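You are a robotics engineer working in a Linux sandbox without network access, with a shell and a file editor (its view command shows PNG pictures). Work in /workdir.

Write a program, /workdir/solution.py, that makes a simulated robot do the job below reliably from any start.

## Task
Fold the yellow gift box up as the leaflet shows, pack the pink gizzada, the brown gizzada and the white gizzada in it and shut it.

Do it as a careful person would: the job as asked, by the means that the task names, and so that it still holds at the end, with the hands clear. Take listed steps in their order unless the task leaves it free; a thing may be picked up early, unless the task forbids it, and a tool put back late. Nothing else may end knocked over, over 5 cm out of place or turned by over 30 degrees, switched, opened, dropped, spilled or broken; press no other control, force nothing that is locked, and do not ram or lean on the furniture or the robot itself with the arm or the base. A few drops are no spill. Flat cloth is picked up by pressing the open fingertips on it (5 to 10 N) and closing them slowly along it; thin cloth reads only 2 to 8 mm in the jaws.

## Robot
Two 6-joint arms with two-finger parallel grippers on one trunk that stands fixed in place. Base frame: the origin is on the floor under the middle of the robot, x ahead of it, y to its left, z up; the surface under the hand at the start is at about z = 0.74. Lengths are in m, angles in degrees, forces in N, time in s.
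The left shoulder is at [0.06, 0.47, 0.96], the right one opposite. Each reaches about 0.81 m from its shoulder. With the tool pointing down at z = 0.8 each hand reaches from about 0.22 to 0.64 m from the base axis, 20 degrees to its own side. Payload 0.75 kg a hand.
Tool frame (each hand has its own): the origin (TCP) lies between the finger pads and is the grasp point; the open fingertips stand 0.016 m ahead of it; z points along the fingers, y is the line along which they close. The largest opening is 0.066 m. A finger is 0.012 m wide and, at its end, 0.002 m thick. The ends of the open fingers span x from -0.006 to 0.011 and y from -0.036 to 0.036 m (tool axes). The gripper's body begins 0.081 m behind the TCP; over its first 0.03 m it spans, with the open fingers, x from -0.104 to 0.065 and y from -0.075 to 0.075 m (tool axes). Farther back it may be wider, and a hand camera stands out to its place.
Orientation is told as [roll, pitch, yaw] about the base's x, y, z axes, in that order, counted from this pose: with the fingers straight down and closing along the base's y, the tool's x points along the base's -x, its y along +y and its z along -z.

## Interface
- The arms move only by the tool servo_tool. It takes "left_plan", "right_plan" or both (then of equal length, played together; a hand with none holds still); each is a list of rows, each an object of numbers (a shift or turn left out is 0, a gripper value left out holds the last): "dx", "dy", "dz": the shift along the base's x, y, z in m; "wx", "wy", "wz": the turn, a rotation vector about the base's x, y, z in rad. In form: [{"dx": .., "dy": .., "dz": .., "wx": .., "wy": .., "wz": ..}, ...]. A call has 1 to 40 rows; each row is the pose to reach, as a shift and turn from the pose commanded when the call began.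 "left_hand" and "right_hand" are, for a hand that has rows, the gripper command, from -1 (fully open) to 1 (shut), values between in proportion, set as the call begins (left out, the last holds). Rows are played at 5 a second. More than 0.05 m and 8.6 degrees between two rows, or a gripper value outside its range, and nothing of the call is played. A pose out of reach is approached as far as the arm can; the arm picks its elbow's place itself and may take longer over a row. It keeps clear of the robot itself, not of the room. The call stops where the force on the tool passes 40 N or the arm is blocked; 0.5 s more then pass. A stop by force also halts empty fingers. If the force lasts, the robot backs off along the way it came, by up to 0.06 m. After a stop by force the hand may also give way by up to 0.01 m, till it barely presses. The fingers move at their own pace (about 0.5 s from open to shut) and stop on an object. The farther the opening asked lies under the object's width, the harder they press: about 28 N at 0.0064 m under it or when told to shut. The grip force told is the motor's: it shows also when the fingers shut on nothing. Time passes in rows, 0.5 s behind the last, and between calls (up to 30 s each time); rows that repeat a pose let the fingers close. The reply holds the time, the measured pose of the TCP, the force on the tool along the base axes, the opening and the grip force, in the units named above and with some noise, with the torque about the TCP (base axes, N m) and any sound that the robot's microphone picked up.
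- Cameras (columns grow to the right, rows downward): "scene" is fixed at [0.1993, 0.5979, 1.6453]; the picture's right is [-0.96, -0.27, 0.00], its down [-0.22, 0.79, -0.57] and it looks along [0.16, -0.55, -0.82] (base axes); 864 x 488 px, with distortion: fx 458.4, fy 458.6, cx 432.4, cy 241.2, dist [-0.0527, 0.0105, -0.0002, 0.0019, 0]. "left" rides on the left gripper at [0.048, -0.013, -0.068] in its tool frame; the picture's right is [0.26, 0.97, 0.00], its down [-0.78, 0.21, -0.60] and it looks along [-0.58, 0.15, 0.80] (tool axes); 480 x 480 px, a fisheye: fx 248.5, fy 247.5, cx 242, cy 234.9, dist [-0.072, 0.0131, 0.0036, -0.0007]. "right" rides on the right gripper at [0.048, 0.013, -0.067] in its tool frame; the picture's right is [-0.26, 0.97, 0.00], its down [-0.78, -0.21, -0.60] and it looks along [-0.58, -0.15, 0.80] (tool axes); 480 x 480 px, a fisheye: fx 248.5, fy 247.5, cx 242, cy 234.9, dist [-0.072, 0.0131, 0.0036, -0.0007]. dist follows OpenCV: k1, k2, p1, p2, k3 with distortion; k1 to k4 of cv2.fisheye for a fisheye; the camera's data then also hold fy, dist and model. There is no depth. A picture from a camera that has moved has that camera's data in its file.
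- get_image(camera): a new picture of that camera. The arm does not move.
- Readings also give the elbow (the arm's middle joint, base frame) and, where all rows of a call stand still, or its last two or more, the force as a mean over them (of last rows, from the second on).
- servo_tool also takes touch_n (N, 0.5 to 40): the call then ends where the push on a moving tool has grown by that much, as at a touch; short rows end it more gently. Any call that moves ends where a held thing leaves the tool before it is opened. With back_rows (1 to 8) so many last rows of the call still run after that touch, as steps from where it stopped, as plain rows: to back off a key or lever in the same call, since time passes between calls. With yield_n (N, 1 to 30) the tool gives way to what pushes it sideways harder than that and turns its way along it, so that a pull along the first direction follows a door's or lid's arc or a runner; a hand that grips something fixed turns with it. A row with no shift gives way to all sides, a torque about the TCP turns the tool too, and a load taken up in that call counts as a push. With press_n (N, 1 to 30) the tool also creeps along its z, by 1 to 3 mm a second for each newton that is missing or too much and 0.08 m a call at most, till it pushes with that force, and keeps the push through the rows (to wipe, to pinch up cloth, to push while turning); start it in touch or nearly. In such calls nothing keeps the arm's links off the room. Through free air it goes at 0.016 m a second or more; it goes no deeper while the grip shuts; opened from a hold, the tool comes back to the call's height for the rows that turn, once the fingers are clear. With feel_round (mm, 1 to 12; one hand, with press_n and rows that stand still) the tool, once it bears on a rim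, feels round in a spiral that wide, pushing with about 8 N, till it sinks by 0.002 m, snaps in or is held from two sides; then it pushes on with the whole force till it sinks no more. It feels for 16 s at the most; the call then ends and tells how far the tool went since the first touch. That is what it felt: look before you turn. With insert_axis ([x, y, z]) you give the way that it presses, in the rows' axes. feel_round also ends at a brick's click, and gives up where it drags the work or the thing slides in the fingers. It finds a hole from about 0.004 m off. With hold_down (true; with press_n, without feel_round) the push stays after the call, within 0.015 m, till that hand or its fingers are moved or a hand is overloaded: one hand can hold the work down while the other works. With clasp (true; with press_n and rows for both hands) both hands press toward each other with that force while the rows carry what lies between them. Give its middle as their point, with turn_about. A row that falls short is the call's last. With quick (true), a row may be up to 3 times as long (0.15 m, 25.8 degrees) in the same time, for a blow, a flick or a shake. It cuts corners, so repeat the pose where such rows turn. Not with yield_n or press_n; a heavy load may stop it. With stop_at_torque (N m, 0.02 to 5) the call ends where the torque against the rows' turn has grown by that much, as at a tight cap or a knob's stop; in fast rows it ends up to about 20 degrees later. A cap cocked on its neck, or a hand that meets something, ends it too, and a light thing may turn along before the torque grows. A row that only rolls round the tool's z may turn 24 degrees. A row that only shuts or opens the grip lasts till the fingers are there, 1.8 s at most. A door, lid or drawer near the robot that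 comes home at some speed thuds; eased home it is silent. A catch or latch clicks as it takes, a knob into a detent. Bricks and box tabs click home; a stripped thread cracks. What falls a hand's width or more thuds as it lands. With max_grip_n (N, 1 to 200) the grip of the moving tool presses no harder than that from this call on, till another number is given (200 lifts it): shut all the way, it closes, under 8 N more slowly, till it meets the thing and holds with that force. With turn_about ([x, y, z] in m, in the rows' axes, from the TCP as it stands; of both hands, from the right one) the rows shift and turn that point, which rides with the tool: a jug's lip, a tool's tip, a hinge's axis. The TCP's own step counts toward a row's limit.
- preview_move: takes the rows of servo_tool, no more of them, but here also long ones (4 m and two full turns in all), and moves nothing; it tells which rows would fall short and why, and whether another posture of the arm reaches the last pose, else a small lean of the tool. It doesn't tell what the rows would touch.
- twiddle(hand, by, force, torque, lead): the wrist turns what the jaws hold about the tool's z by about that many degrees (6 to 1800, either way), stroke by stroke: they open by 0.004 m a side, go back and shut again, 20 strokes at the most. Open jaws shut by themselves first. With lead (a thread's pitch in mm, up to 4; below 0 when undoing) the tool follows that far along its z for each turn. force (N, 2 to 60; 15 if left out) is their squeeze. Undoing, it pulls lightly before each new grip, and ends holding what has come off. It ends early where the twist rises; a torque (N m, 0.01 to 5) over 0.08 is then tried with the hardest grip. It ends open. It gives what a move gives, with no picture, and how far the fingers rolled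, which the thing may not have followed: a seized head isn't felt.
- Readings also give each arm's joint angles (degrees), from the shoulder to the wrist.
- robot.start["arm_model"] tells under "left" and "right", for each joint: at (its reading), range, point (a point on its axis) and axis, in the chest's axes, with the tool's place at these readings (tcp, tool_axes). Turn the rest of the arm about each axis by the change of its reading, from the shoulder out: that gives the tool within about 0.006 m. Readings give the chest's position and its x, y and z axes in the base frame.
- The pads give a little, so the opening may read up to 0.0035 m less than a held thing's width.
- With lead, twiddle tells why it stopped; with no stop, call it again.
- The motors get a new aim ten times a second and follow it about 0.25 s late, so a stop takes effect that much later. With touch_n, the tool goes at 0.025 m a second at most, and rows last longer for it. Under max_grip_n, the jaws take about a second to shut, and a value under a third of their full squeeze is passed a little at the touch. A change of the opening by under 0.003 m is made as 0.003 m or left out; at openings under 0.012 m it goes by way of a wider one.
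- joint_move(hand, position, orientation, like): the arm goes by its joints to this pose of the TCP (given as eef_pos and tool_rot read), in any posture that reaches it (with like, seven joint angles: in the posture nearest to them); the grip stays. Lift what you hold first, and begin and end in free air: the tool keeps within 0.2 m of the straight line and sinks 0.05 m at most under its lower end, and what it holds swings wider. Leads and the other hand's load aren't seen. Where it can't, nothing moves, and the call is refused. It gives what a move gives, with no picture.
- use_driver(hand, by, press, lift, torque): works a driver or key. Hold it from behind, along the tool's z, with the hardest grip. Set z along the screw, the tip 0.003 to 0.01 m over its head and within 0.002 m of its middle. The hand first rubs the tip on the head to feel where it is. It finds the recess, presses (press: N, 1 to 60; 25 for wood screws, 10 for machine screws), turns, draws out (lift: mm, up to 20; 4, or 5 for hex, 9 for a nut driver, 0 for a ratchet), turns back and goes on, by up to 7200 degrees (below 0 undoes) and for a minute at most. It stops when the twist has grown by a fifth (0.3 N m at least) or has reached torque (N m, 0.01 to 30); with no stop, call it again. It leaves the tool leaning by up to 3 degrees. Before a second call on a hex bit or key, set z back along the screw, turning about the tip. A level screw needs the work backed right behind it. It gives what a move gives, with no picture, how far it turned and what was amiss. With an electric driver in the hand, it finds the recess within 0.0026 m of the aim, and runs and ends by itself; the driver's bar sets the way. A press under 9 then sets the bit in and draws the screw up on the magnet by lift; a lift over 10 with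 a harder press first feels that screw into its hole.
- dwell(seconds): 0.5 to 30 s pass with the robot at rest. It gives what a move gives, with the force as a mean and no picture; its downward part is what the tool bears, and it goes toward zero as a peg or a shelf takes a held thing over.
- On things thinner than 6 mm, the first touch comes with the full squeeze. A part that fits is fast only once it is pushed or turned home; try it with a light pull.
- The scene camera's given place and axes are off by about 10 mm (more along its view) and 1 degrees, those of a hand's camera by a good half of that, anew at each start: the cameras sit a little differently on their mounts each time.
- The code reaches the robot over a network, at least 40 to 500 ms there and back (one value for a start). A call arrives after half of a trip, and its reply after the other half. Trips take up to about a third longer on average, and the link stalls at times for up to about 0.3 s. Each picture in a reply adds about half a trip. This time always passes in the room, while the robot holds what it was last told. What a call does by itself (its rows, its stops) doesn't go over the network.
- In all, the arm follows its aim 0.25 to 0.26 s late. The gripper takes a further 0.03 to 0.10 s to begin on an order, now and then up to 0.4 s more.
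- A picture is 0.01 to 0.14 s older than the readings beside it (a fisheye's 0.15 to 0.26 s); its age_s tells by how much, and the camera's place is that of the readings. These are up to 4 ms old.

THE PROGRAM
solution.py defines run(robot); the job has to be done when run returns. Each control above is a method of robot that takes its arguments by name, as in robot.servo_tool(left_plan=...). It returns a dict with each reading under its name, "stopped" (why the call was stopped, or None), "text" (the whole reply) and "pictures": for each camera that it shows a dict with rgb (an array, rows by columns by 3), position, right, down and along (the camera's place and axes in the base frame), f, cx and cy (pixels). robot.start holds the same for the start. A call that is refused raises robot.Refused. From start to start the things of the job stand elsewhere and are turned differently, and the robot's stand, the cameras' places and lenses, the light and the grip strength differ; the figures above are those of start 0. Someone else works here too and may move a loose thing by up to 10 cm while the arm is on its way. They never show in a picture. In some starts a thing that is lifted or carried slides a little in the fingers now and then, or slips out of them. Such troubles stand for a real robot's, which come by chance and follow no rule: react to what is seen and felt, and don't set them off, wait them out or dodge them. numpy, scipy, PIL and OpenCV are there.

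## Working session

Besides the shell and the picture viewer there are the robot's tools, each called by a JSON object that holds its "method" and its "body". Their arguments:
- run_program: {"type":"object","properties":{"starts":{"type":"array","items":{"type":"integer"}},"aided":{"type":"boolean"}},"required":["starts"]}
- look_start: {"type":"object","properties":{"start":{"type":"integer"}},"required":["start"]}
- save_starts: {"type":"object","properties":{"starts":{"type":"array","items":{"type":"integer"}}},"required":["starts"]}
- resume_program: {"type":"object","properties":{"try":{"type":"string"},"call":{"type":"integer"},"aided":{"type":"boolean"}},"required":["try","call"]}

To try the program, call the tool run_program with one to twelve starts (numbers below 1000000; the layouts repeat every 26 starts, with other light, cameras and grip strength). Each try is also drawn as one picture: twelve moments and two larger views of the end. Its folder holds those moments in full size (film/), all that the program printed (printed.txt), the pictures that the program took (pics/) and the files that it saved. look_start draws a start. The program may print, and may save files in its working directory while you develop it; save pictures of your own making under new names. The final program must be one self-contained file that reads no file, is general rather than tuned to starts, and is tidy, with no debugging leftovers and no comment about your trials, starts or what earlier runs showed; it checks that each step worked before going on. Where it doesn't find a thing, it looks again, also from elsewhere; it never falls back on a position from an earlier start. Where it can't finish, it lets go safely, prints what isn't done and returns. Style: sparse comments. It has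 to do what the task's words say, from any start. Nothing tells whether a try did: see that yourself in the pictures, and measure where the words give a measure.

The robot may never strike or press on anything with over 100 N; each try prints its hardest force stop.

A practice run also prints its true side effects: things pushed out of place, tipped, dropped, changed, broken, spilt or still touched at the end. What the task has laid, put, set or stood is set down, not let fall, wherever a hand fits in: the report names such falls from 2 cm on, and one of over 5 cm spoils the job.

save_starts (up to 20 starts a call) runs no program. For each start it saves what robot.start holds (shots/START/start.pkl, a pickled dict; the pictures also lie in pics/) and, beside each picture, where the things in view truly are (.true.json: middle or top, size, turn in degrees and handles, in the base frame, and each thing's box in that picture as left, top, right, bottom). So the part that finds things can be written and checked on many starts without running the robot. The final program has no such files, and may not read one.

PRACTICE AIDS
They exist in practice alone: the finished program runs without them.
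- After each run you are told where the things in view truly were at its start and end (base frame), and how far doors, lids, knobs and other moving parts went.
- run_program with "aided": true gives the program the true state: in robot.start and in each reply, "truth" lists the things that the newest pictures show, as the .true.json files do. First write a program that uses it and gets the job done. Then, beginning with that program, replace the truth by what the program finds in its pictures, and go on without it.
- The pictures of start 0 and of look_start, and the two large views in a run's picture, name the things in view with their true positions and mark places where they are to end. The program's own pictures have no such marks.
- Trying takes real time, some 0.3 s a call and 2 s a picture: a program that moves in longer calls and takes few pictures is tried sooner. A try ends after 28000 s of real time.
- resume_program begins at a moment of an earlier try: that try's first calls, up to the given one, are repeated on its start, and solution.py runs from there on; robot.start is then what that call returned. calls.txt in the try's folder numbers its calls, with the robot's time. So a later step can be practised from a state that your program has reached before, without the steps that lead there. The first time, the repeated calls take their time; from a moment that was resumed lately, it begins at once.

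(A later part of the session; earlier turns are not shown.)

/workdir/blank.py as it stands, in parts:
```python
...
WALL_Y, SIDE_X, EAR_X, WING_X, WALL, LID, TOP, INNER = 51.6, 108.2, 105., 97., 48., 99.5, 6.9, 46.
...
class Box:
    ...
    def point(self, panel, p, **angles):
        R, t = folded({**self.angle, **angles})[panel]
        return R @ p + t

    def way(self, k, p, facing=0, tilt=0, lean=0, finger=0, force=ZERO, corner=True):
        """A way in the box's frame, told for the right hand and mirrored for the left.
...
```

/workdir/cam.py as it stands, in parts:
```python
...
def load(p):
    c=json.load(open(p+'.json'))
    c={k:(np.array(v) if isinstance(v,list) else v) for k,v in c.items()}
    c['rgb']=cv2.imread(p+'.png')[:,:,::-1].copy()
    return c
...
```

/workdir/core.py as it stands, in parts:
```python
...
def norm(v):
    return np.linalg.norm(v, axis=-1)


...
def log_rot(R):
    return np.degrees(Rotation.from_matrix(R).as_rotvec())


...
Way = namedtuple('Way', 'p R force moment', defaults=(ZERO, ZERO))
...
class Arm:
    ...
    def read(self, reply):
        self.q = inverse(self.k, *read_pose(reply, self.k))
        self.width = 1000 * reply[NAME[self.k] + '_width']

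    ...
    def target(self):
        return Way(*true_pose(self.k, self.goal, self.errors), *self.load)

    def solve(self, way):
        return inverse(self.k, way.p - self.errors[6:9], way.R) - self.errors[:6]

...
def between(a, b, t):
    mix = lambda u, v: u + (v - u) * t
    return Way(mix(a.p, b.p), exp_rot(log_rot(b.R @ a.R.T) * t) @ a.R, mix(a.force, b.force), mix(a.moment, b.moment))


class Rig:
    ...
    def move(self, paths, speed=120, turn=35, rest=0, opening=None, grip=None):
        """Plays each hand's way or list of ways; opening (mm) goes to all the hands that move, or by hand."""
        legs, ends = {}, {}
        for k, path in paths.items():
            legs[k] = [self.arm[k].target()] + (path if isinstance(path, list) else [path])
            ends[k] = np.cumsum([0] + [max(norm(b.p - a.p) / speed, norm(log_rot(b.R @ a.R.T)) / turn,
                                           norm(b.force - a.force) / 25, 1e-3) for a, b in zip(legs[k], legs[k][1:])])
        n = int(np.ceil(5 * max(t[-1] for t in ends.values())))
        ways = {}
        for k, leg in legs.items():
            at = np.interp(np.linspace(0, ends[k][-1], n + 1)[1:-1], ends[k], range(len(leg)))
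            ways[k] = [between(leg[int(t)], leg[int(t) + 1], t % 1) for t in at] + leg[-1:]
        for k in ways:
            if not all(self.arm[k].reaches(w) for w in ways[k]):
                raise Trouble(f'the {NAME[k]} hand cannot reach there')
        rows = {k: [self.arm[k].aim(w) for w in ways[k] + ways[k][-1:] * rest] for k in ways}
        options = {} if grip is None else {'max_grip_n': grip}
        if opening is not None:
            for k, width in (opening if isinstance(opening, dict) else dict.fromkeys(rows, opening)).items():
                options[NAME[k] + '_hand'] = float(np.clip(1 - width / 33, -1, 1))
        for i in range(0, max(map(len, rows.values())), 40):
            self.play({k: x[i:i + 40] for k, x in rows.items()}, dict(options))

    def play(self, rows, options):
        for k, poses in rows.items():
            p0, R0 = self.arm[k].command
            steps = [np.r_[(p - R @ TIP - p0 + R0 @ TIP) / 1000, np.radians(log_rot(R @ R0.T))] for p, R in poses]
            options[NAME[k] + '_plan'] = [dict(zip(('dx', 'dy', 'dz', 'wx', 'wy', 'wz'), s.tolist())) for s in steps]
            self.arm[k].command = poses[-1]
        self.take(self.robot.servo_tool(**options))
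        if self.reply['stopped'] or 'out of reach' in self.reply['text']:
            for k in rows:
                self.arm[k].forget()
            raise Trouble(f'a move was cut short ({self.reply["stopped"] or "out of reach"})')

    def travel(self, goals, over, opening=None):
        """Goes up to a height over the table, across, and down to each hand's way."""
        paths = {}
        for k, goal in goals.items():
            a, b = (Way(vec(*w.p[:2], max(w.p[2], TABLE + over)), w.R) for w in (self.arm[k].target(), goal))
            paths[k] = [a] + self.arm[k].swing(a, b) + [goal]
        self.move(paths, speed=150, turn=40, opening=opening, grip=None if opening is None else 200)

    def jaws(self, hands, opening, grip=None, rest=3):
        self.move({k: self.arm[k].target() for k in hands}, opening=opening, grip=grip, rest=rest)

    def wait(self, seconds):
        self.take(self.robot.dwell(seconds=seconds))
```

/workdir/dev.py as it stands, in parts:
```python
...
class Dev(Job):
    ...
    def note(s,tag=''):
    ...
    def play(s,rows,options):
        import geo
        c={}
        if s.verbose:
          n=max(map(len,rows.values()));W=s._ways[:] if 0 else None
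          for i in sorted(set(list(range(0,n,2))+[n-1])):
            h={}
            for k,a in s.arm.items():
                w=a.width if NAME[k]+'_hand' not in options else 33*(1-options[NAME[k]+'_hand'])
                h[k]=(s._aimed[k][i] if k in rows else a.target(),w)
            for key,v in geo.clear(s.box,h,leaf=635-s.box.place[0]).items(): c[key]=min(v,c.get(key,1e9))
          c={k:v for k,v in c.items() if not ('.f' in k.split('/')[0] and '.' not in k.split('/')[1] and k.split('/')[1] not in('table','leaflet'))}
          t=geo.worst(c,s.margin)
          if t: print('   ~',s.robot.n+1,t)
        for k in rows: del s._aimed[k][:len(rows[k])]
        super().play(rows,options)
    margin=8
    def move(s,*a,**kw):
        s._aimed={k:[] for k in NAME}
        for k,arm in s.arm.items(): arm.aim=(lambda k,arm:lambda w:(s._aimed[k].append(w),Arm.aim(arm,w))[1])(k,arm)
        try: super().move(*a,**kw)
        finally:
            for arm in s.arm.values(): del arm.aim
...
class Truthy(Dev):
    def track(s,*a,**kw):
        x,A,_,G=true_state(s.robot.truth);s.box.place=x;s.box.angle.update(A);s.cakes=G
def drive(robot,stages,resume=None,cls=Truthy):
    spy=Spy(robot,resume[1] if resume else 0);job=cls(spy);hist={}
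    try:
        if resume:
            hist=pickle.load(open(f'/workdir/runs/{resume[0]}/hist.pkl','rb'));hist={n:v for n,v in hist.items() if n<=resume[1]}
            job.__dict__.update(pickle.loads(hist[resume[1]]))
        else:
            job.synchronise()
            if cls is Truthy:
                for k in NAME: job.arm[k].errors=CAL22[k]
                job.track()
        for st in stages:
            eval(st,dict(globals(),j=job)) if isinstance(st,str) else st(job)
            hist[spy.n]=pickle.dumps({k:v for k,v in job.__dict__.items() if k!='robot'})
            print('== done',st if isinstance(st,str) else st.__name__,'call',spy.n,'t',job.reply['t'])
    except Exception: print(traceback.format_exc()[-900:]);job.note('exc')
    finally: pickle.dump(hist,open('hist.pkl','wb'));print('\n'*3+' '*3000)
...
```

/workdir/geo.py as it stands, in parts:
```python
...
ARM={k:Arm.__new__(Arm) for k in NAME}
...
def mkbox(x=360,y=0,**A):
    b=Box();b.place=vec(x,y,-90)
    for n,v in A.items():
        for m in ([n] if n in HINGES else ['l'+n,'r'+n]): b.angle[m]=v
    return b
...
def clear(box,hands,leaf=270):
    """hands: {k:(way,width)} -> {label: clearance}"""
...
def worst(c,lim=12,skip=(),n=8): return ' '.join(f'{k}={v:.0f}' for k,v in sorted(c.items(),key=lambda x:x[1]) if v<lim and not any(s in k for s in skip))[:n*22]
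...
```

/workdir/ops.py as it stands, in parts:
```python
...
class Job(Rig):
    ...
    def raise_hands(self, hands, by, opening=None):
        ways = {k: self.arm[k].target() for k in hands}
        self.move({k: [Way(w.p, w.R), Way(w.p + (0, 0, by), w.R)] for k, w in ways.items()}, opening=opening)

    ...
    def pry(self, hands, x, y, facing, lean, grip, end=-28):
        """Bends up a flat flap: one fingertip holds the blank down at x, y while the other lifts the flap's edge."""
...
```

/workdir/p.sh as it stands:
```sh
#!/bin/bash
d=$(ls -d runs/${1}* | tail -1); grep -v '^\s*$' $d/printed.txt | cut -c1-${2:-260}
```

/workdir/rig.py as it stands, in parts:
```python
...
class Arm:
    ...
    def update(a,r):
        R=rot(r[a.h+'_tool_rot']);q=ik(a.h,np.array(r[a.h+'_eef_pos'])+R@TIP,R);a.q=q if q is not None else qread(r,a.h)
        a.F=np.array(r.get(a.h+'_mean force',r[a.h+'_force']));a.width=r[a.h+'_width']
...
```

```bash
cd /workdir && cat >> geo.py <<'E'
from scipy.optimize import minimize
def optimise(f,x0,step,n=250,tries=1):
    """f(x)->dict of clearances"""
    def cost(x):
        v=np.array(list(f(x).values()));return np.log(np.exp(-np.minimum(v,60)/3).sum())*3
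    x0=np.array(x0,float);step=np.broadcast_to(step,x0.shape)
    for _ in range(tries): x0=minimize(cost,x0,method='Nelder-Mead',options=dict(maxfev=n,initial_simplex=np.r_[[x0],x0+np.diag(step)])).x
    print(x0.round(),worst(f(x0),25,n=7));return x0
def merge(cs):
    c={}
    for d in cs:
        for k,v in d.items(): c[k]=min(v,c.get(k,1e9))
    return c
E
cat > old/g2.py <<'E'
from geo import *
b=mkbox(390,0,F=83,B=84,L=3);b.angle['rw']=8
pinf=lambda x:b.way(LEFT,(0,x[0],3),*x[1:])
def f(x): return {k:v for k,v in clear(b,{LEFT:(pinf(x),0)},leaf=245).items() if 'floor' not in k}
optimise(f,(4,0,18,25),10);x=optimise(f,(-15,90,15,0),10)
pin=pinf(x)
for ear,s,starts in (('rfe',-1,[(0,0,45),(90,45,0)]),('rbe',1,[(-25,0,50),(60,50,0)])):
  def f(x):
    cs=[]
    for e in (0,45,90,145):
        b.angle[ear]=e
        p=b.point(ear,(105+32,s*(51.6+28),-2))
        w=b.way(RIGHT,p,*(x[:3]+(x[3:]-x[:3])*e/145),corner=False);c={}
        for k,v in clear(b,{LEFT:(pin,0),RIGHT:(w,0)},leaf=245).items():
            if k[0]=='L' and '/R.' not in k: continue
            if '.f' in k and k.endswith(ear): v+=16
            c[k+f'@{e}']=v
        cs.append(c)
    b.angle[ear]=0
    return merge(cs)
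  for st in starts: optimise(f,st*2,10,n=200)
E
export PYTHONPATH=.:$PYTHONPATH; time python3 old/g2.py
```

```text
[17. -0. 27. -0.] L.rail/L=15 L.f-/F=15 L.cam/F=19 L.rail/F=21
[ 15.  95.  -4. -26.] L.cam/L=17 L.f+/F=17 L.rail/F=20 L.f-/F=21 L.f+/B=23 L.f-/B=23
[-30.  -8.  57.   7.   6.  59.] R.f+/F@145=7 R.rail/rw@145=10 R.f-/rfe@0=13 R.f-/rfe@45=15 R.f+/rfe@145=15 R.f+/rfe@90=15 R.f-/rfe@90=15 R.f+/rfe@0=15 R.f+/rfe@45=15 R.f-/rfe@145=16 R.f-
[74. 53. -1. 72. 44. 28.] R.f+/F@145=11 R.f+/rfe@0=12 R.f-/rfe@0=12 R.f-/F@145=13 R.f-/rfe@45=14 R.f-/rfe@145=14 R.f+/rfe@145=15 R.f+/rfe@45=15 R.f-/rfe@90=16 R.cam/rw@145=16 R.f+/
[-18. -13.  57. -27.   2.  57.] R.f+/rbe@0=12 R.f-/rw@145=13 R.f-/rbe@0=14 R.rail/rfe@145=14 R.f+/B@145=14 R.f+/rbe@45=15 R.f+/rbe@90=15 R.f-/rbe@145=15 R.rail/rw@145=16 R.f-/rbe@90=16 R
[130.  54. -12.  80.  51. -18.] R.f-/rbe@0=12 R.f+/B@145=13 R.f-/B@145=13 R.f+/rbe@0=13 R.f-/rw@90=14 R.f-/rbe@45=14 R.rail/ri@145=15 R.f-/rbe@145=15 R.f+/rbe@145=16 R.f+/rbe@45=16 L.rai
real	0m53.258s
user	0m51.916s
sys	0m0.147s
```

```bash
cd /workdir && cat >> ops.py <<'E'

    def park(self, hands):
        self.travel({k: self.box.way(k, (190, -30, 100), 0, 0, 15) for k in hands}, 75)

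    def place_box(self, k, x, y):
        """Takes the raised front wall between the pads and slides the box to x, y, square to the robot."""
        def way(z):
            return self.box.way(k, (25, -WALL_Y - 3, z), 0, 0, 10)
        self.travel({k: way(65)}, 75, opening=36)
        self.move({k: way(27)}, speed=60)
        self.jaws([k], 0, grip=15, rest=4)
        self.box.place = vec(x, y, -90)
        self.move({k: way(27)}, speed=40, turn=15, rest=2)
        self.jaws([k], 36)
        self.raise_hands([k], 48)

    def fold_ear(self, k, side, most=148):
        box, ear = self.box, 'rbe' if side > 0 else 'rfe'

        def way(a, out=0, push=0):
            p, q = (box.point(ear, (EAR_X + 32, side * (WALL_Y + 28), z), **{ear: a}) for z in (-3, -2))
            return box.way(k, p + (out, 0, 0), -23 if side > 0 else 0, 0, 56, force=push * (q - p), corner=False)
        self.travel({k: way(-22, 45)}, 0, opening=0)
        self.move({k: way(-22)}, speed=80)
        self.move({k: [way(a, push=2.5) for a in np.linspace(0, most, 10)]}, speed=45)
        self.note('over')
        self.wait(6)
        self.note('dwell')
        self.move({k: [way(a) for a in np.linspace(most, 70, 5)] + [way(70, 60)]}, speed=80)
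        self.note('free')

    def fold_ears(self, k):
        self.move({k: self.box.way(k, (215, -60, 75), 0, 0, 45)})
        self.pin(-k, 0, 14, 15, 25, 6, over=75)
        for side in (-1, 1):
            self.fold_ear(k, side)
        self.raise_hands([-k], 72)
E
cat > solution.py <<'E'
import sys; sys.path.insert(0,'/workdir')
from dev import *
def run(robot): drive(robot,['j.move({RIGHT:j.box.way(RIGHT,(210,20,110),0,0,20)}),j.track(),j.note()','j.place_box(LEFT,390,0),j.note(),j.track()','j.fold_ears(RIGHT),j.track()','j.fold_ears(LEFT),j.track(),j.note()'],resume=('032_start22',58))
E
```

```text
(no output)
```

{"method": "resume_program", "body": {"try": "runs/032_start22", "call": 58, "aided": true}}

```text
start 22: the program ran to its end; ended at 125 s after 0 calls; force stops 0; side effects: none; picture: runs/033_start22/film.png
truly, at the start (base frame, m): yellow gift box middle [0.337, -0.035, 0.741], turned -88.0 degrees; pink gizzada middle [0.285, 0.345, 0.749], turned -114.0 degrees; yellow gift box inside top [0.341, -0.035, 0.743], turned -88.0 degrees; brown gizzada middle [0.434, 0.212, 0.749], turned -131.0 degrees; white gizzada middle [0.42, -0.29, 0.749], turned 139.0 degrees; yellow gift box right outer wall middle [0.341, -0.167, 0.741], turned to -0.0 degrees (shut 90.0, open 0.0); yellow gift box right front ear middle [0.267, -0.165, 0.741], turned to -0.0 degrees (shut 90.0, open 0.0); yellow gift box right wall top middle [0.342, -0.195, 0.741], turned to 0.0 degrees (shut 90.0, open 0.0); yellow gift box left inner wall middle [0.33, 0.151, 0.741], turned to 0.0 degrees (shut 90.0, open 0.0); yellow gift box right inner wall middle [0.343, -0.221, 0.741], turned to 0.0 degrees (shut 90.0, open 0.0); yellow gift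 box left wall top middle [0.331, 0.125, 0.741], turned to 0.0 degrees (shut 90.0, open 0.0); yellow gift box right back ear middle [0.415, -0.159, 0.741], turned to 0.0 degrees (shut 90.0, open 0.0); yellow gift box front wall middle [0.261, -0.038, 0.741], turned to 0.0 degrees (shut 90.0, open 0.0); yellow gift box left back ear middle [0.406, 0.095, 0.741], turned to 0.0 degrees (shut 90.0, open 0.0); yellow gift box left outer wall middle [0.332, 0.098, 0.741], turned to -0.0 degrees (shut 90.0, open 0.0); yellow gift box back wall middle [0.412, -0.032, 0.741], turned to -0.0 degrees (shut 90.0, open 0.0)
truly, at the end (base frame, m): yellow gift box middle [0.338, -0.019, 0.741], turned -80.0 degrees; pink gizzada middle [0.285, 0.345, 0.749], turned -114.0 degrees; yellow gift box inside top [0.342, -0.019, 0.743], turned -80.0 degrees; brown gizzada middle [0.434, 0.212, 0.749], turned -131.0 degrees; white gizzada middle [0.42, -0.29, 0.749], turned 139.0 degrees; yellow gift box right lid wing middle [0.419, -0.121, 0.84], turned to 8.3 degrees (shut 90.0, open 0.0); yellow gift box left lid wing middle [0.383, 0.104, 0.84], turned to 0.0 degrees (shut 90.0, open 0.0); yellow gift box left inner wall middle [0.307, 0.164, 0.742], turned to 0.0 degrees (shut 90.0, open 0.0); yellow gift box right back ear middle [0.414, -0.135, 0.764], turned to -0.4 degrees (shut 90.0, open 0.0); yellow gift box left wall top middle [0.311, 0.138, 0.742], turned to 0.0 degrees (shut 90.0, open 0.0); yellow gift box left back ear middle [0.371, 0.115, 0.764], turned to -1.0 degrees (shut 90.0, open 0.0); yellow gift box right inner wall middle [0.37, -0.203, 0.744], turned to 1.2 degrees (shut 90.0, open 0.0); yellow gift box right wall top middle [0.365, -0.177, 0.742], turned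 to 1.3 degrees (shut 90.0, open 0.0); yellow gift box left outer wall middle [0.316, 0.111, 0.742], turned to 0.0 degrees (shut 90.0, open 0.0); yellow gift box left front ear middle [0.263, 0.097, 0.764], turned to -0.6 degrees (shut 90.0, open 0.0); yellow gift box right outer wall middle [0.361, -0.15, 0.742], turned to 1.0 degrees (shut 90.0, open 0.0)
truly, parts that move: yellow gift box right outer wall turns from 90 (shut) to 0 (open) degrees: -0 at the start, -0 to 2.7 on the way, 1 at the end; yellow gift box right front ear turns from 90 (shut) to 0 (open) degrees: -0 at the start, -14 to -0 on the way, -0.6 at the end; yellow gift box right wall top turns from 90 (shut) to 0 (open) degrees: 0 at the start, 0 to 2 on the way, 1.3 at the end; yellow gift box left inner wall turns from 90 (shut) to 0 (open) degrees: 0 at the start, 0 to 0 on the way, 0 at the end; yellow gift box right inner wall turns from 90 (shut) to 0 (open) degrees: 0 at the start, 0 to 1.2 on the way, 1.2 at the end; yellow gift box left wall top turns from 90 (shut) to 0 (open) degrees: 0 at the start, 0 to 0 on the way, 0 at the end; yellow gift box right back ear turns from 90 (shut) to 0 (open) degrees: 0 at the start, -8.9 to 0.2 on the way, -0.4 at the end; yellow gift box front wall turns from 90 (shut) to 0 (open) degrees: 0 at the start, 0 to 141.2 on the way, 82.8 at the end
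```

```bash
cd /workdir && ./p.sh 033
```

```text
Traceback (most recent call last):
  File "/workdir/dev.py", line 91, in drive
    eval(st,dict(globals(),j=job)) if isinstance(st,str) else st(job)
    ~~~~^^^^^^^^^^^^^^^^^^^^^^^^^^
  File "<string>", line 1, in <module>
  File "/workdir/dev.py", line 72, in move
    try: super().move(*a,**kw)
         ~~~~~~~~~~~~^^^^^^^^^
  File "/workdir/core.py", line 209, in move
    raise Trouble(f'the {NAME[k]} hand cannot reach there')
core.Trouble: the right hand cannot reach there
58 exc | l [-216   15  110] e[ 0  0 -1] w0 | r [179  48 135] e[ 0 -1  1] w30 | box d[-0.  0.] -0.1 B=82 F=83 rw=8
```

```bash
cd /workdir && cat >> dev.py <<'E'
class FakeRobot:
    n=0;truth=None
class Dry(Dev):
    def track(s,*a,**kw): pass
    def note(s,tag=''): pass
    def wait(s,t): pass
    def shot(s,c=0): pass
    def send(s,rows,options):
        s.robot.n+=1
        for k in rows:
            a=s.arm[k];a.q=a.goal
            if NAME[k]+'_hand' in options: a.width=33*(1-options[NAME[k]+'_hand'])
def dry(stages,resume):
    job=Dry.__new__(Dry);job.robot=FakeRobot();job.robot.n=resume[1]
    job.__dict__.update(pickle.loads(pickle.load(open(f'/workdir/runs/{resume[0]}/hist.pkl','rb'))[resume[1]]))
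    for st in stages:
        eval(st,dict(globals(),j=job)) if isinstance(st,str) else st(job)
        print('== dry',st if isinstance(st,str) else st.__name__,job.robot.n)
    return job
E
python3 - <<'E'
s=open('/workdir/dev.py').read()
s=s.replace("        super().play(rows,options)\n","        s.send(rows,options)\n    def send(s,rows,options): Job.play(s,rows,options)\n")
s=s.replace("def drive(robot,stages,resume=None,cls=Truthy):\n","def drive(robot,stages,resume=None,cls=Truthy):\n    if robot is None: return dry(stages,resume)\n")
open('/workdir/dev.py','w').write(s)
E
cat > d.sh <<'E'
cd /workdir; python3 -c "import solution; solution.run(None)" 2>&1 | tail -${1:-40}
E
chmod +x d.sh
cat > solution.py <<'E'
import sys; sys.path.insert(0,'/workdir')
from dev import *
def run(robot): drive(robot,['j.park([RIGHT]),j.track(),j.note()','j.place_box(LEFT,390,0),j.note(),j.track()','j.fold_ears(RIGHT),j.track()','j.fold_ears(LEFT),j.track(),j.note()'],resume=('032_start22',58))
E
./d.sh
```

```text
== dry j.park([RIGHT]),j.track(),j.note() 59
== dry j.place_box(LEFT,390,0),j.note(),j.track() 65
   ~ 73 R.cam/table=-13 R.f+/table=6 R.f-/table=6
   ~ 74 R.cam/table=-13 R.cam/ri=1 R.f+/table=6 R.f-/table=6
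   ~ 75 R.cam/table=-5 R.cam/ri=4
== dry j.fold_ears(RIGHT),j.track() 77
   ~ 85 L.cam/table=-13 L.f+/table=6 L.f-/table=6
   ~ 86 L.cam/table=-13 L.cam/li=1 L.f+/table=6 L.f-/table=6
   ~ 87 L.cam/table=-5 L.cam/li=4
== dry j.fold_ears(LEFT),j.track(),j.note() 89
```

```bash
cd /workdir && sed -i "s/\['j.park/['j.box.angle.update(B=82),j.park/" solution.py && ./d.sh
```

```text
== dry j.box.angle.update(B=82),j.park([RIGHT]),j.track(),j.note() 59
== dry j.place_box(LEFT,390,0),j.note(),j.track() 65
== dry j.fold_ears(RIGHT),j.track() 77
   ~ 79 R.rail/T=-12
== dry j.fold_ears(LEFT),j.track(),j.note() 89
```

{"method": "resume_program", "body": {"try": "runs/032_start22", "call": 58, "aided": true}}

```text
start 22: the program ran to its end; ended at 125 s after 1 calls; force stops 0; side effects: none; picture: runs/034_start22/film.png
truly, at the start (base frame, m): yellow gift box middle [0.337, -0.035, 0.741], turned -88.0 degrees; pink gizzada middle [0.285, 0.345, 0.749], turned -114.0 degrees; yellow gift box inside top [0.341, -0.035, 0.743], turned -88.0 degrees; brown gizzada middle [0.434, 0.212, 0.749], turned -131.0 degrees; white gizzada middle [0.42, -0.29, 0.749], turned 139.0 degrees; yellow gift box right outer wall middle [0.341, -0.167, 0.741], turned to -0.0 degrees (shut 90.0, open 0.0); yellow gift box right front ear middle [0.267, -0.165, 0.741], turned to -0.0 degrees (shut 90.0, open 0.0); yellow gift box right wall top middle [0.342, -0.195, 0.741], turned to 0.0 degrees (shut 90.0, open 0.0); yellow gift box left inner wall middle [0.33, 0.151, 0.741], turned to 0.0 degrees (shut 90.0, open 0.0); yellow gift box right inner wall middle [0.343, -0.221, 0.741], turned to 0.0 degrees (shut 90.0, open 0.0); yellow gift box left wall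 top middle [0.331, 0.125, 0.741], turned to 0.0 degrees (shut 90.0, open 0.0); yellow gift box right back ear middle [0.415, -0.159, 0.741], turned to 0.0 degrees (shut 90.0, open 0.0); yellow gift box front wall middle [0.261, -0.038, 0.741], turned to 0.0 degrees (shut 90.0, open 0.0); yellow gift box left back ear middle [0.406, 0.095, 0.741], turned to 0.0 degrees (shut 90.0, open 0.0); yellow gift box left outer wall middle [0.332, 0.098, 0.741], turned to -0.0 degrees (shut 90.0, open 0.0); yellow gift box back wall middle [0.412, -0.032, 0.741], turned to -0.0 degrees (shut 90.0, open 0.0)
truly, at the end (base frame, m): yellow gift box middle [0.338, -0.019, 0.741], turned -80.0 degrees; pink gizzada middle [0.285, 0.345, 0.749], turned -114.0 degrees; yellow gift box inside top [0.342, -0.019, 0.743], turned -80.0 degrees; brown gizzada middle [0.434, 0.212, 0.749], turned -131.0 degrees; white gizzada middle [0.42, -0.29, 0.749], turned 139.0 degrees; yellow gift box right lid wing middle [0.419, -0.121, 0.84], turned to 8.3 degrees (shut 90.0, open 0.0); yellow gift box left lid wing middle [0.383, 0.104, 0.84], turned to 0.0 degrees (shut 90.0, open 0.0); yellow gift box left inner wall middle [0.307, 0.164, 0.742], turned to 0.0 degrees (shut 90.0, open 0.0); yellow gift box right back ear middle [0.414, -0.135, 0.764], turned to -0.4 degrees (shut 90.0, open 0.0); yellow gift box left wall top middle [0.311, 0.138, 0.742], turned to 0.0 degrees (shut 90.0, open 0.0); yellow gift box left back ear middle [0.371, 0.115, 0.764], turned to -1.0 degrees (shut 90.0, open 0.0); yellow gift box right inner wall middle [0.37, -0.203, 0.744], turned to 1.2 degrees (shut 90.0, open 0.0); yellow gift box right wall top middle [0.365, -0.177, 0.742], turned to 1.3 degrees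 (shut 90.0, open 0.0); yellow gift box left outer wall middle [0.316, 0.111, 0.742], turned to 0.0 degrees (shut 90.0, open 0.0); yellow gift box left front ear middle [0.263, 0.097, 0.764], turned to -0.6 degrees (shut 90.0, open 0.0); yellow gift box right outer wall middle [0.361, -0.15, 0.742], turned to 1.0 degrees (shut 90.0, open 0.0)
truly, parts that move: yellow gift box right outer wall turns from 90 (shut) to 0 (open) degrees: -0 at the start, -0 to 1 on the way, 1 at the end; yellow gift box right front ear turns from 90 (shut) to 0 (open) degrees: -0 at the start, -0 to -0 on the way, -0 at the end; yellow gift box right wall top turns from 90 (shut) to 0 (open) degrees: 0 at the start, 0 to 1.3 on the way, 1.3 at the end; yellow gift box left inner wall turns from 90 (shut) to 0 (open) degrees: 0 at the start, 0 to 0 on the way, 0 at the end; yellow gift box right inner wall turns from 90 (shut) to 0 (open) degrees: 0 at the start, 0 to 1.2 on the way, 1.2 at the end; yellow gift box left wall top turns from 90 (shut) to 0 (open) degrees: 0 at the start, 0 to 0 on the way, 0 at the end; yellow gift box right back ear turns from 90 (shut) to 0 (open) degrees: 0 at the start, -0.4 to 0 on the way, -0.4 at the end; yellow gift box front wall turns from 90 (shut) to 0 (open) degrees: 0 at the start, 0 to 0 on the way, 0 at the end
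```

```bash
cd /workdir && ./p.sh 034
```

```text
, in move
    self.play({k: x[i:i + 40] for k, x in rows.items()}, dict(options))
    ~~~~~~~~~^^^^^^^^^^^^^^^^^^^^^^^^^^^^^^^^^^^^^^^^^^^^^^^^^^^^^^^^^^
  File "/workdir/dev.py", line 67, in play
    s.send(rows,options)
    ~~~~~~^^^^^^^^^^^^^^
  File "/workdir/dev.py", line 68, in send
    def send(s,rows,options): Job.play(s,rows,options)
                              ~~~~~~~~^^^^^^^^^^^^^^^^
  File "/workdir/core.py", line 224, in play
    self.take(self.robot.servo_tool(**options))
              ~~~~~~~~~~~~~~~~~~~~~^^^^^^^^^^^
  File "/workdir/dev.py", line 11, in f
    r=getattr(s.r,name)(**kw);s.n+=1;s.truth=r.get('truth',s.truth)
           ~~~~~~~~~~~~^^
Refused: row 1 steps farther than a row can; nothing moved
58 exc | l [-216   15  110] e[ 0  0 -1] w0 | r [179  48 135] e[-6 78 33] w30 | box d[-0.  0.] -0.1 B=82 F=83 rw=8
```

```bash
cd /workdir && python3 - <<'E'
s=open('core.py').read()
s=s.replace("""        options = {} if grip is None""","""        rows = self.refine(rows)
        options = {} if grip is None""")
s=s.replace("""    def play(self, rows, options):""","""    def refine(self, rows):
        \"\"\"Splits the steps that are too long for one row.\"\"\"
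        steps = {k: [Way(*pose) for pose in [self.arm[k].command] + rows[k]] for k in rows}
        steps = {k: list(zip(w, w[1:])) for k, w in steps.items()}
        parts = np.max([[1 + int(norm(log_rot(b.R @ a.R.T)) / 8.3) for a, b in s] for s in steps.values()], axis=0)
        return {k: [between(a, b, (i + 1) / n)[:2] for (a, b), n in zip(s, parts) for i in range(n)] for k, s in steps.items()}

    def play(self, rows, options):""")
s=s.replace("speed=150, turn=40","speed=150, turn=36")
open('core.py','w').write(s)
s=open('dev.py').read()
s=s.replace("h[k]=(s._aimed[k][i] if k in rows else a.target(),w)","h[k]=(s._aimed[k][min(i,len(s._aimed[k])-1)] if k in rows and s._aimed[k] else a.target(),w)")
s=s.replace("            a=s.arm[k];a.q=a.goal\n","            a=s.arm[k];a.q=a.goal;a.command=rows[k][-1]\n")
open('dev.py','w').write(s)
s=open('ops.py').read()
s=s.replace("""        self.move({k: self.box.way(k, (215, -60, 75), 0, 0, 45)})
        self.pin(-k""","""        self.travel({k: self.box.way(k, (215, -60, 75), 0, 0, 45)}, 0)
        self.pin(-k""")
s=s.replace("""        self.raise_hands([-k], 72)
""","""        self.raise_hands([-k], 72)
        self.park([k])
""")
open('ops.py','w').write(s)
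E
./d.sh
```

```text
== dry j.box.angle.update(B=82),j.park([RIGHT]),j.track(),j.note() 59
== dry j.place_box(LEFT,390,0),j.note(),j.track() 65
== dry j.fold_ears(RIGHT),j.track() 78
   ~ 79 L.rail/T=7
== dry j.fold_ears(LEFT),j.track(),j.note() 91
```

{"method": "resume_program", "body": {"try": "runs/032_start22", "call": 58, "aided": true}}

```text
start 22: the program ran to its end; ended at 223 s after 37 calls; force stops 0; side effects: none; picture: runs/035_start22/film.png
truly, at the start (base frame, m): yellow gift box middle [0.337, -0.035, 0.741], turned -88.0 degrees; pink gizzada middle [0.285, 0.345, 0.749], turned -114.0 degrees; yellow gift box inside top [0.341, -0.035, 0.743], turned -88.0 degrees; brown gizzada middle [0.434, 0.212, 0.749], turned -131.0 degrees; white gizzada middle [0.42, -0.29, 0.749], turned 139.0 degrees; yellow gift box right outer wall middle [0.341, -0.167, 0.741], turned to -0.0 degrees (shut 90.0, open 0.0); yellow gift box right front ear middle [0.267, -0.165, 0.741], turned to -0.0 degrees (shut 90.0, open 0.0); yellow gift box right wall top middle [0.342, -0.195, 0.741], turned to 0.0 degrees (shut 90.0, open 0.0); yellow gift box left inner wall middle [0.33, 0.151, 0.741], turned to 0.0 degrees (shut 90.0, open 0.0); yellow gift box right inner wall middle [0.343, -0.221, 0.741], turned to 0.0 degrees (shut 90.0, open 0.0); yellow gift box left wall top middle [0.331, 0.125, 0.741], turned to 0.0 degrees (shut 90.0, open 0.0); yellow gift box right back ear middle [0.415, -0.159, 0.741], turned to 0.0 degrees (shut 90.0, open 0.0); yellow gift box front wall middle [0.261, -0.038, 0.741], turned to 0.0 degrees (shut 90.0, open 0.0); yellow gift box left back ear middle [0.406, 0.095, 0.741], turned to 0.0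 degrees (shut 90.0, open 0.0); yellow gift box left outer wall middle [0.332, 0.098, 0.741], turned to -0.0 degrees (shut 90.0, open 0.0); yellow gift box back wall middle [0.412, -0.032, 0.741], turned to -0.0 degrees (shut 90.0, open 0.0)
truly, at the end (base frame, m): yellow gift box middle [0.388, -0.002, 0.741], turned -90.0 degrees; pink gizzada middle [0.285, 0.345, 0.749], turned -114.0 degrees; yellow gift box inside top [0.392, -0.002, 0.743], turned -90.0 degrees; brown gizzada middle [0.455, 0.217, 0.749], turned -125.0 degrees; white gizzada middle [0.42, -0.29, 0.749], turned 139.0 degrees; yellow gift box lid middle [0.475, -0.002, 0.833], turned to 1.2 degrees (shut 90.0, open 0.0); yellow gift box back wall middle [0.448, -0.002, 0.764], turned to 68.2 degrees (shut 90.0, open 0.0); yellow gift box front wall middle [0.33, -0.002, 0.764], turned to 73.8 degrees (shut 90.0, open 0.0); yellow gift box left inner wall middle [0.388, 0.184, 0.742], turned to 0.0 degrees (shut 90.0, open 0.0); yellow gift box left front ear middle [0.351, 0.102, 0.769], turned to 92.1 degrees (shut 90.0, open 0.0); yellow gift box left back ear middle [0.427, 0.104, 0.771], turned to 87.1 degrees (shut 90.0, open 0.0); yellow gift box left wall top middle [0.388, 0.158, 0.742], turned to 0.0 degrees (shut 90.0, open 0.0); yellow gift box tuck flap middle [0.5, -0.002, 0.899], turned to 0.1 degrees (shut 90.0, open 0.0); yellow gift box left outer wall middle [0.388, 0.13, 0.742], turned to 0.2 degrees (shut 90.0, open 0.0); yellow gift box left lid wing middle [0.475, 0.112, 0.834], turned to 0.0 degrees (shut 90.0, open 0.0); yellow gift box right lid wing middle [0.473, -0.116, 0.835], turned to 8.3 degrees (shut 90.0, open 0.0)
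truly, parts that move: yellow gift box right outer wall turns from 90 (shut) to 0 (open) degrees: -0 at the start, -0 to 1 on the way, 0.4 at the end; yellow gift box right front ear turns from 90 (shut) to 0 (open) degrees: -0 at the start, -0 to -0 on the way, -0 at the end; yellow gift box right wall top turns from 90 (shut) to 0 (open) degrees: 0 at the start, 0 to 1.3 on the way, 1.1 at the end; yellow gift box left inner wall turns from 90 (shut) to 0 (open) degrees: 0 at the start, 0 to 0 on the way, 0 at the end; yellow gift box right inner wall turns from 90 (shut) to 0 (open) degrees: 0 at the start, 0 to 1.2 on the way, 1.1 at the end; yellow gift box left wall top turns from 90 (shut) to 0 (open) degrees: 0 at the start, 0 to 0 on the way, 0 at the end; yellow gift box right back ear turns from 90 (shut) to 0 (open) degrees: 0 at the start, -2.3 to 144.4 on the way, 84.4 at the end; yellow gift box front wall turns from 90 (shut) to 0 (open) degrees: 0 at the start, 0 to 88.9 on the way, 73.8 at the end
```

```bash
cd /workdir && ./p.sh 035
```

```text
59  | l [-216   15  110] e[ 0  0 -1] w0 | r [184 -30 102] e[-1 -1  0] w30 | box d[0. 0.] 0.0 B=82 F=83 rw=8
== done j.box.angle.update(B=82),j.park([RIGHT]),j.track(),j.note() call 59 t 131.2
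65  | l [-19 -53  76] e[0 1 0] w36 | r [206 -52 102] e[ 0 -2  0] w30 | box d[-0.1 -3. ] 0.0 B=78 F=83 rw=8
== done j.place_box(LEFT,390,0),j.note(),j.track() call 65 t 143.8
71 over | l [ 6 15  5] e[1 1 1] w0 | r [ 77 -41  32] e[-4 -7  0] w0 | box d[1.  0.7] 0.0 B=78 F=75 rw=8
72 dwell | l [ 6 15  5] e[1 1 1] w0 | r [ 77 -42  31] e[-4 -8 -1] w0 | box d[1.  0.7] 0.0 B=78 F=75 rw=8
73 free | l [ 6 15  5] e[1 1 1] w0 | r [180 -27  33] e[0 0 0] w0 | box d[1.  0.8] 0.0 B=78 F=74 rw=8
76 over | l [ 6 15  5] e[0 1 1] w0 | r [81 39 35] e[0 2 2] w0 | box d[1.  0.6] 0.1 B=71 F=74 rbe=142 rw=8
77 dwell | l [ 6 15  5] e[1 1 1] w0 | r [79 41 36] e[-1  4  3] w0 | box d[1.  0.6] 0.1 B=71 F=74 rbe=144 rw=8
78 free | l [ 6 15  5] e[1 1 1] w0 | r [179  29  36] e[-1 -1  1] w0 | box d[1.  0.7] 0.1 B=71 F=74 rbe=84 rw=8
== done j.fold_ears(RIGHT),j.track() call 80 t 182.6
86 over | l [-77 -44  34] e[ 3 -5  0] w0 | r [-6 13  4] e[ 0 -1  0] w0 | box d[0. 0.] 0.0 B=71 F=74 lfe=156 rbe=84
87 dwell | l [-76 -44  33] e[ 4 -5 -1] w0 | r [-6 13  4] e[ 0 -1  0] w0 | box d[0.1 0.1] 0.1 B=71 F=74 lfe=156 rbe=84
88 free | l [-180  -33   36] e[ 0 -1  0] w0 | r [-6 13  4] e[ 0 -1  0] w0 | box d[0.1 0.1] 0.1 B=71 F=74 lfe=92 rbe=84
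91 over | l [-81  45  37] e[-1  4  2] w0 | r [-6 13  4] e[ 0 -1  0] w0 | box d[0.1 0.1] 0.0 B=68 F=74 lbe=146 lfe=92 rbe=84
92 dwell | l [-79  45  37] e[1 4 2] w0 | r [-6 13  4] e[ 0 -1  0] w0 | box d[0.1 0.1] 0.0 B=68 F=74 lbe=149 lfe=92 rbe=84
93 free | l [-181   33   38] e[-1 -1  0] w0 | r [-6 13  4] e[ 0 -1  0] w0 | box d[0.1 0.1] 0.1 B=68 F=74 lbe=87 lfe=92 rbe=84
95  | l [-183  -31  101] e[ 1 -1  0] w0 | r [-8 13 76] e[-2 -1  1] w0 | box d[0. 0.] 0.0 B=68 F=74 lbe=87 lfe=92 rbe=84
== done j.fold_ears(LEFT),j.track(),j.note() call 95 t 223.1
```

```bash
cd /workdir && cat >> ops.py <<'E'

    def fold_side(self, k):
        box, side = self.box, NAME[k][0]
        outer, top, inner = (box.angle[side + part] for part in 'oti')

        def hand(p, tilt=50, width=0, force=ZERO):
            return box.way(k, p, 90, tilt, -6, -width / 2, force, corner=False)

        def lift(a):
            bend = np.clip((a - outer) / 15, 0, 1) * 5
            edge = box.point('ri', (211, -5, 0), ro=a, rt=top + bend, ri=inner + bend)
            total = a + top + inner + 2 * bend
            slope, deep = max(total, 61), np.interp(total, (45, 85), (gap - 2, 15))
            along, normal = vec(cos(total), 0, sin(total)), vec(-sin(total), 0, cos(total))
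            p = edge + (2 * sin(slope) - deep * cos(slope), 0, -2 * cos(slope) - deep * sin(slope))
            return hand(p, force=1.5 * normal - np.interp(total, (40, 65), (4, 0)) * along)

        def roll(total):
            p = box.point('ri', (197, -5, -1), ro=90, rt=np.interp(total, (90, 240), (0, 90)),
                          ri=np.interp(total, (90, 240, 270), (0, 60, 90)))
            tilt = np.interp(total, (140, 180, 215), (50, 22, 0))
            width = min((110 - p[0]) / cos(tilt), 48) if total > 140 else 48
            return hand(p, tilt, width), width

        gap = box.point('ri', (211, -5, 0), ro=outer, rt=top, ri=inner)[2]
        print('   gap', gap)
        self.travel({k: hand((226, -5, 12))}, 40, opening=0)
        self.pin(-k, 40, 0, 15, 26, -6, facing=90, over=75)
        self.move({k: [hand((222, -5, 2)), lift(outer)]}, speed=25)
        self.note('under')
        for a in ((outer + 5, outer + 15), (30, 45), (60, 75, 90 - .5 * (top + inner))):
            self.move({k: [lift(x) for x in a]}, speed=40)
            self.note(f'lift {a[-1]:.0f}')
        for total in (120, 140, 160, 180, 200, 220, 240, 255, 270):
            way, width = roll(total)
            self.move({k: way}, opening=width, speed=60)
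            self.note(f'roll {total}')
        self.jaws([k], 0, grip=25)
        self.note('squeeze')
        self.jaws([k], 36)
        self.raise_hands(NAME, 65)
        self.note('free')
E
cat > solution.py <<'E'
import sys; sys.path.insert(0,'/workdir')
from dev import *
def walls(j):
    b=j.box
    j.park([RIGHT])
    w=lambda y,z,t=15:b.way(RIGHT,(140,y,z),-20,0,56,corner=False)
    j.travel({RIGHT:b.way(RIGHT,(170,100,40),-20,0,56)},0)
    j.pin(LEFT,0,14,15,25,6,over=75)
    j.move({RIGHT:[b.way(RIGHT,p,-20,0,56) for p in ((92,95,38),(92,42,38),(92,80,38),(170,90,38))]});j.note('B')
    j.move({RIGHT:[b.way(RIGHT,p,0,0,56) for p in ((170,-90,38),(92,-90,38),(92,-42,38),(92,-80,38),(170,-80,50))]});j.note('F')
    j.raise_hands([LEFT],72);j.park(NAME)
def run(robot): drive(robot,['j.box.angle.update(rfe=90)',walls,'j.track(),j.pry([RIGHT],152,0,90,-15,7,-30),j.track()','j.fold_side(RIGHT),j.track()'],resume=('035_start22',95))
E
./d.sh
```

```text
Traceback (most recent call last):
  File "<string>", line 1, in <module>
    import solution; solution.run(None)
                     ~~~~~~~~~~~~^^^^^^
  File "/workdir/solution.py", line 12, in run
    def run(robot): drive(robot,['j.box.angle.update(rfe=90)',walls,'j.track(),j.pry([RIGHT],152,0,90,-15,7,-30),j.track()','j.fold_side(RIGHT),j.track()'],resume=('035_start22',95))
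                    ~~~~~^^^^^^^^^^^^^^^^^^^^^^^^^^^^^^^^^^^^^^^^^^^^^^^^^^^^^^^^^^^^^^^^^^^^^^^^^^^^^^^^^^^^^^^^^^^^^^^^^^^^^^^^^^^^^^^^^^^^^^^^^^^^^^^^^^^^^^^^^^^^^^^^^^^^^^^^^^^^^
  File "/workdir/dev.py", line 81, in drive
    if robot is None: return dry(stages,resume)
                             ~~~^^^^^^^^^^^^^^^
  File "/workdir/dev.py", line 117, in dry
    eval(st,dict(globals(),j=job)) if isinstance(st,str) else st(job)
    ~~~~^^^^^^^^^^^^^^^^^^^^^^^^^^
  File "<string>", line 1, in <module>
    import solution; solution.run(None)
    ^^^^^^^^^^^^^^^^^^
  File "/workdir/ops.py", line 187, in fold_side
    self.move({k: way}, opening=width, speed=60)
    ~~~~~~~~~^^^^^^^^^^^^^^^^^^^^^^^^^^^^^^^^^^^
  File "/workdir/dev.py", line 73, in move
    try: super().move(*a,**kw)
         ~~~~~~~~~~~~^^^^^^^^^
  File "/workdir/core.py", line 209, in move
    raise Trouble(f'the {NAME[k]} hand cannot reach there')
core.Trouble: the right hand cannot reach there
== dry j.box.angle.update(rfe=90) 95
== dry walls 103
   hover {1: np.float64(1.6)} {1: np.float64(2.4967250065646787)}
== dry j.track(),j.pry([RIGHT],152,0,90,-15,7,-30),j.track() 112
   gap 2.6863145415485334
   ~ 117 R.rail/table=4
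```

```bash
cd /workdir && cat > old/g3.py <<'E'
from geo import *
b=mkbox(390,0)
for lean in (-15,-6,0,6,15):
  for p,t in (((190,0,3),50),((110,0,90),50),((79,0,78),50),((69,0,55),22),((72,0,35),0)):
    print(lean,t,ARM[RIGHT].solve(b.way(RIGHT,p,90,t,lean,-24)).round())
E
export PYTHONPATH=.:$PYTHONPATH; python3 old/g3.py
```

```text
-15 50 [ 21.  40. 129. 122.  45.  90.]
-15 50 [ 34.  25. 125. 116.  32. 113.]
-15 50 [ 38.  29. 120. 121.  30. 112.]
-15 22 [  47.   29.  106.   10.   19. -139.]
-15 0 [  53.   36.   91.  -17.   45. -115.]
-6 50 [ 18.  40. 123. 101.  45. 107.]
-6 50 [ 30.  27. 119.  93.  37. 132.]
-6 50 [ 34.  31. 115.  96.  35. 132.]
-6 22 [  44.   31.  100.   23.   30. -153.]
-6 0 [  50.   39.   84.   -6.   53. -126.]
0 50 [ 17.  41. 119.  90.  47. 116.]
0 50 [ 29.  29. 115.  83.  43. 139.]
0 50 [ 33.  33. 111.  86.  40. 140.]
0 22 [  42.   33.   97.   27.   38. -157.]
0 0 [  49.   41.   81.    0.   58. -131.]
6 50 [ 16.  42. 116.  80.  51. 124.]
6 50 [ 28.  31. 112.  76.  48. 145.]
6 50 [ 31.  34. 108.  78.  46. 147.]
6 22 [  41.   35.   94.   29.   45. -160.]
6 0 [  47.   43.   77.    5.   64. -135.]
15 50 [ 15.  45. 108.  67.  58. 134.]
15 50 [ 26.  35. 104.  66.  58. 153.]
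15 50 [ 30.  38. 100.  68.  56. 155.]
15 22 [  38.   39.   86.   32.   58. -162.]
15 0 [  45.   48.   68.   11.   75. -139.]
```

```bash
cd /workdir && python3 - <<'E'
s=open('ops.py').read()
i=s.index('    def fold_side(')
s=s[:i]+'''    def raise_side(self, k):
        box = self.box
        outer, top, inner = (box.angle[NAME[k][0] + part] for part in 'oti')

        def hand(p, force=ZERO):
            return box.way(k, p, 90, 15, -6, 33, force, corner=False)

        def lift(a, more=0):
            bend = np.clip((a - outer) / 3, 0, 5) + more / 2
            edge = box.point('ri', (211, -5, 0), ro=a, rt=top + bend, ri=inner + bend)
            total = a + top + inner + 2 * bend
            slope, deep = max(total, 75), np.interp(total, (45, 85), (gap - 1, 15))
            along, normal = vec(cos(total), 0, sin(total)), vec(-sin(total), 0, cos(total))
            force = 1.5 * normal - np.interp(total, (40, 65), (5, 0)) * along
            return hand(edge - deep * vec(cos(slope), 0, sin(slope)), force)

        gap = box.point('ri', (211, -5, 0), ro=outer, rt=top, ri=inner)[2]
        print('   gap', gap)
        self.travel({k: hand((222, -5, 12))}, 40, opening=66)
        self.pin(-k, 40, 0, 15, 26, -6, facing=90, over=75)
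        self.move({k: [hand((220, -5, 1)), lift(outer)]}, speed=25)
        self.note('under')
        for a in ((outer + 5, outer + 15), (30, 45), (60, 75, 90)):
            self.move({k: [lift(x) for x in a]}, speed=40)
            self.note(f'lift {a[-1]:.0f}')
        self.move({k: [lift(90, more) for more in (15, 30, 45)]}, speed=50)
        self.note('over')
        self.move({k: [hand(p) for p in ((110, -5, 95), (165, -5, 85), (190, -5, 100))]})
        self.note('free')

    def roll_side(self, k):
        box = self.box
        outer, top, inner = (box.angle[NAME[k][0] + part] for part in 'oti')

        def hand(p, tilt=15, width=48):
            return box.way(k, p, 90, tilt, -6, -width / 2, corner=False)

        def face(a, z=-1):
            return box.point('ri', (197, -5, z), ro=a, rt=top, ri=inner)

        def roll(total):
            p = box.point('ri', (197, -5, -1), ro=90, rt=np.interp(total, (90, 240), (0, 90)),
                          ri=np.interp(total, (90, 240, 270), (0, 60, 90)))
            tilt = np.interp(total, (140, 160, 185, 215), (15, 22, 20, 0))
            width = min((110 - p[0]) / cos(tilt), 48) if total > 170 else 48
            return hand(p, tilt, width), width

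        start = face(outer, -18)
        self.move({k: [hand(vec(start[0] + 5, -5, 110)), hand(start)]}, opening=48)
        self.note('behind')
        self.move({k: [hand(face(a)) for a in np.linspace(outer, 90, 4)]}, speed=50)
        self.note('upright')
        for total in (140, 160, 180, 200, 220, 240, 255, 270):
            way, width = roll(total)
            self.move({k: way}, opening=width, speed=60)
            self.note(f'roll {total}')
        self.jaws([k], 0, grip=25)
        self.note('squeeze')
        self.jaws([k], 36)
        self.raise_hands(NAME, 65)
        self.note('free')
'''
open('ops.py','w').write(s)
s=open('solution.py').read()
s=s.replace("'j.fold_side(RIGHT),j.track()'","'j.raise_side(RIGHT),j.box.angle.update(ro=50,rt=15,ri=10),j.track()','j.roll_side(RIGHT),j.track()'")
open('solution.py','w').write(s)
s=open('dev.py').read()
s=s.replace("""        try: super().move(*a,**kw)
""","""        try: super().move(*a,**kw)
        except Trouble:
            for k,p in a[0].items():
                for w in (p if isinstance(p,list) else [p]): print('    q',NAME[k],s.arm[k].solve(w).round())
            raise
""")
open('dev.py','w').write(s)
E
./d.sh 60 | grep -v '^  [F ] *[~^F]\|^    [a-z]*[ .(]'; ./d.sh 60 | grep '~ 1\|   q '
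```

```text
== dry j.box.angle.update(rfe=90) 95
== dry walls 103
   hover {1: np.float64(1.6)} {1: np.float64(2.4967250065646787)}
== dry j.track(),j.pry([RIGHT],152,0,90,-15,7,-30),j.track() 112
   gap 2.6863145415485334
== dry j.raise_side(RIGHT),j.box.angle.update(ro=50,rt=15,ri=10),j.track() 121
== dry j.roll_side(RIGHT),j.track() 134
```

{"method": "resume_program", "body": {"try": "runs/035_start22", "call": 95, "aided": true}}

```text
start 22: the program ran to its end; ended at 294 s after 35 calls; force stops 0; side effects: gift box is still touched; gift box right side is still touched; gift box right inner is still touched; picture: runs/036_start22/film.png
truly, at the start (base frame, m): yellow gift box middle [0.337, -0.035, 0.741], turned -88.0 degrees; pink gizzada middle [0.285, 0.345, 0.749], turned -114.0 degrees; yellow gift box inside top [0.341, -0.035, 0.743], turned -88.0 degrees; brown gizzada middle [0.434, 0.212, 0.749], turned -131.0 degrees; white gizzada middle [0.42, -0.29, 0.749], turned 139.0 degrees; yellow gift box right outer wall middle [0.341, -0.167, 0.741], turned to -0.0 degrees (shut 90.0, open 0.0); yellow gift box right front ear middle [0.267, -0.165, 0.741], turned to -0.0 degrees (shut 90.0, open 0.0); yellow gift box right wall top middle [0.342, -0.195, 0.741], turned to 0.0 degrees (shut 90.0, open 0.0); yellow gift box left inner wall middle [0.33, 0.151, 0.741], turned to 0.0 degrees (shut 90.0, open 0.0); yellow gift box right inner wall middle [0.343, -0.221, 0.741], turned to 0.0 degrees (shut 90.0, open 0.0); yellow gift box left wall top middle [0.331, 0.125, 0.741], turned to 0.0 degrees (shut 90.0, open 0.0); yellow gift box right back ear middle [0.415, -0.159, 0.741], turned to 0.0 degrees (shut 90.0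, open 0.0); yellow gift box front wall middle [0.261, -0.038, 0.741], turned to 0.0 degrees (shut 90.0, open 0.0); yellow gift box left back ear middle [0.406, 0.095, 0.741], turned to 0.0 degrees (shut 90.0, open 0.0); yellow gift box left outer wall middle [0.332, 0.098, 0.741], turned to -0.0 degrees (shut 90.0, open 0.0); yellow gift box back wall middle [0.412, -0.032, 0.741], turned to -0.0 degrees (shut 90.0, open 0.0)
truly, at the end (base frame, m): yellow gift box middle [0.385, 0.005, 0.741], turned -87.0 degrees; pink gizzada middle [0.285, 0.345, 0.749], turned -114.0 degrees; yellow gift box inside top [0.389, 0.006, 0.743], turned -87.0 degrees; brown gizzada middle [0.455, 0.217, 0.749], turned -125.0 degrees; yellow gift box right inner wall middle [0.389, -0.083, 0.775], turned to 93.1 degrees (shut 90.0, open 0.0); yellow gift box right wall top middle [0.39, -0.099, 0.792], turned to 49.5 degrees (shut 90.0, open 0.0); yellow gift box right outer wall middle [0.39, -0.102, 0.766], turned to 91.4 degrees (shut 90.0, open 0.0); yellow gift box right front ear middle [0.357, -0.098, 0.767], turned to 99.1 degrees (shut 90.0, open 0.0); yellow gift box right back ear middle [0.427, -0.095, 0.769], turned to 96.0 degrees (shut 90.0, open 0.0); yellow gift box left front ear middle [0.346, 0.108, 0.767], turned to 91.9 degrees (shut 90.0, open 0.0); yellow gift box left back ear middle [0.415, 0.113, 0.769], turned to 87.0 degrees (shut 90.0, open 0.0); yellow gift box back wall middle [0.443, 0.008, 0.765], turned to 74.1 degrees (shut 90.0, open 0.0); yellow gift box front wall middle [0.33, 0.002, 0.765], turned to 82.5 degrees (shut 90.0, open 0.0); yellow gift box left outer wall middle [0.377, 0.138, 0.742], turned to 0.0 degrees (shut 90.0, open 0.0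); yellow gift box right lid wing middle [0.467, -0.104, 0.837], turned to 8.2 degrees (shut 90.0, open 0.0); yellow gift box left wall top middle [0.376, 0.165, 0.742], turned to 0.0 degrees (shut 90.0, open 0.0)
truly, parts that move: yellow gift box right outer wall turns from 90 (shut) to 0 (open) degrees: -0 at the start, -0.1 to 92.4 on the way, 91.4 at the end; yellow gift box right front ear turns from 90 (shut) to 0 (open) degrees: -0 at the start, -0 to 99.1 on the way, 99.1 at the end; yellow gift box right wall top turns from 90 (shut) to 0 (open) degrees: 0 at the start, -0.1 to 59.8 on the way, 49.5 at the end; yellow gift box left inner wall turns from 90 (shut) to 0 (open) degrees: 0 at the start, 0 to 0 on the way, 0 at the end; yellow gift box right inner wall turns from 90 (shut) to 0 (open) degrees: 0 at the start, 0 to 93.1 on the way, 93.1 at the end; yellow gift box left wall top turns from 90 (shut) to 0 (open) degrees: 0 at the start, 0 to 0 on the way, 0 at the end; yellow gift box right back ear turns from 90 (shut) to 0 (open) degrees: 0 at the start, -2.3 to 144.4 on the way, 96 at the end; yellow gift box front wall turns from 90 (shut) to 0 (open) degrees: 0 at the start, 0 to 88.9 on the way, 82.5 at the end
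```

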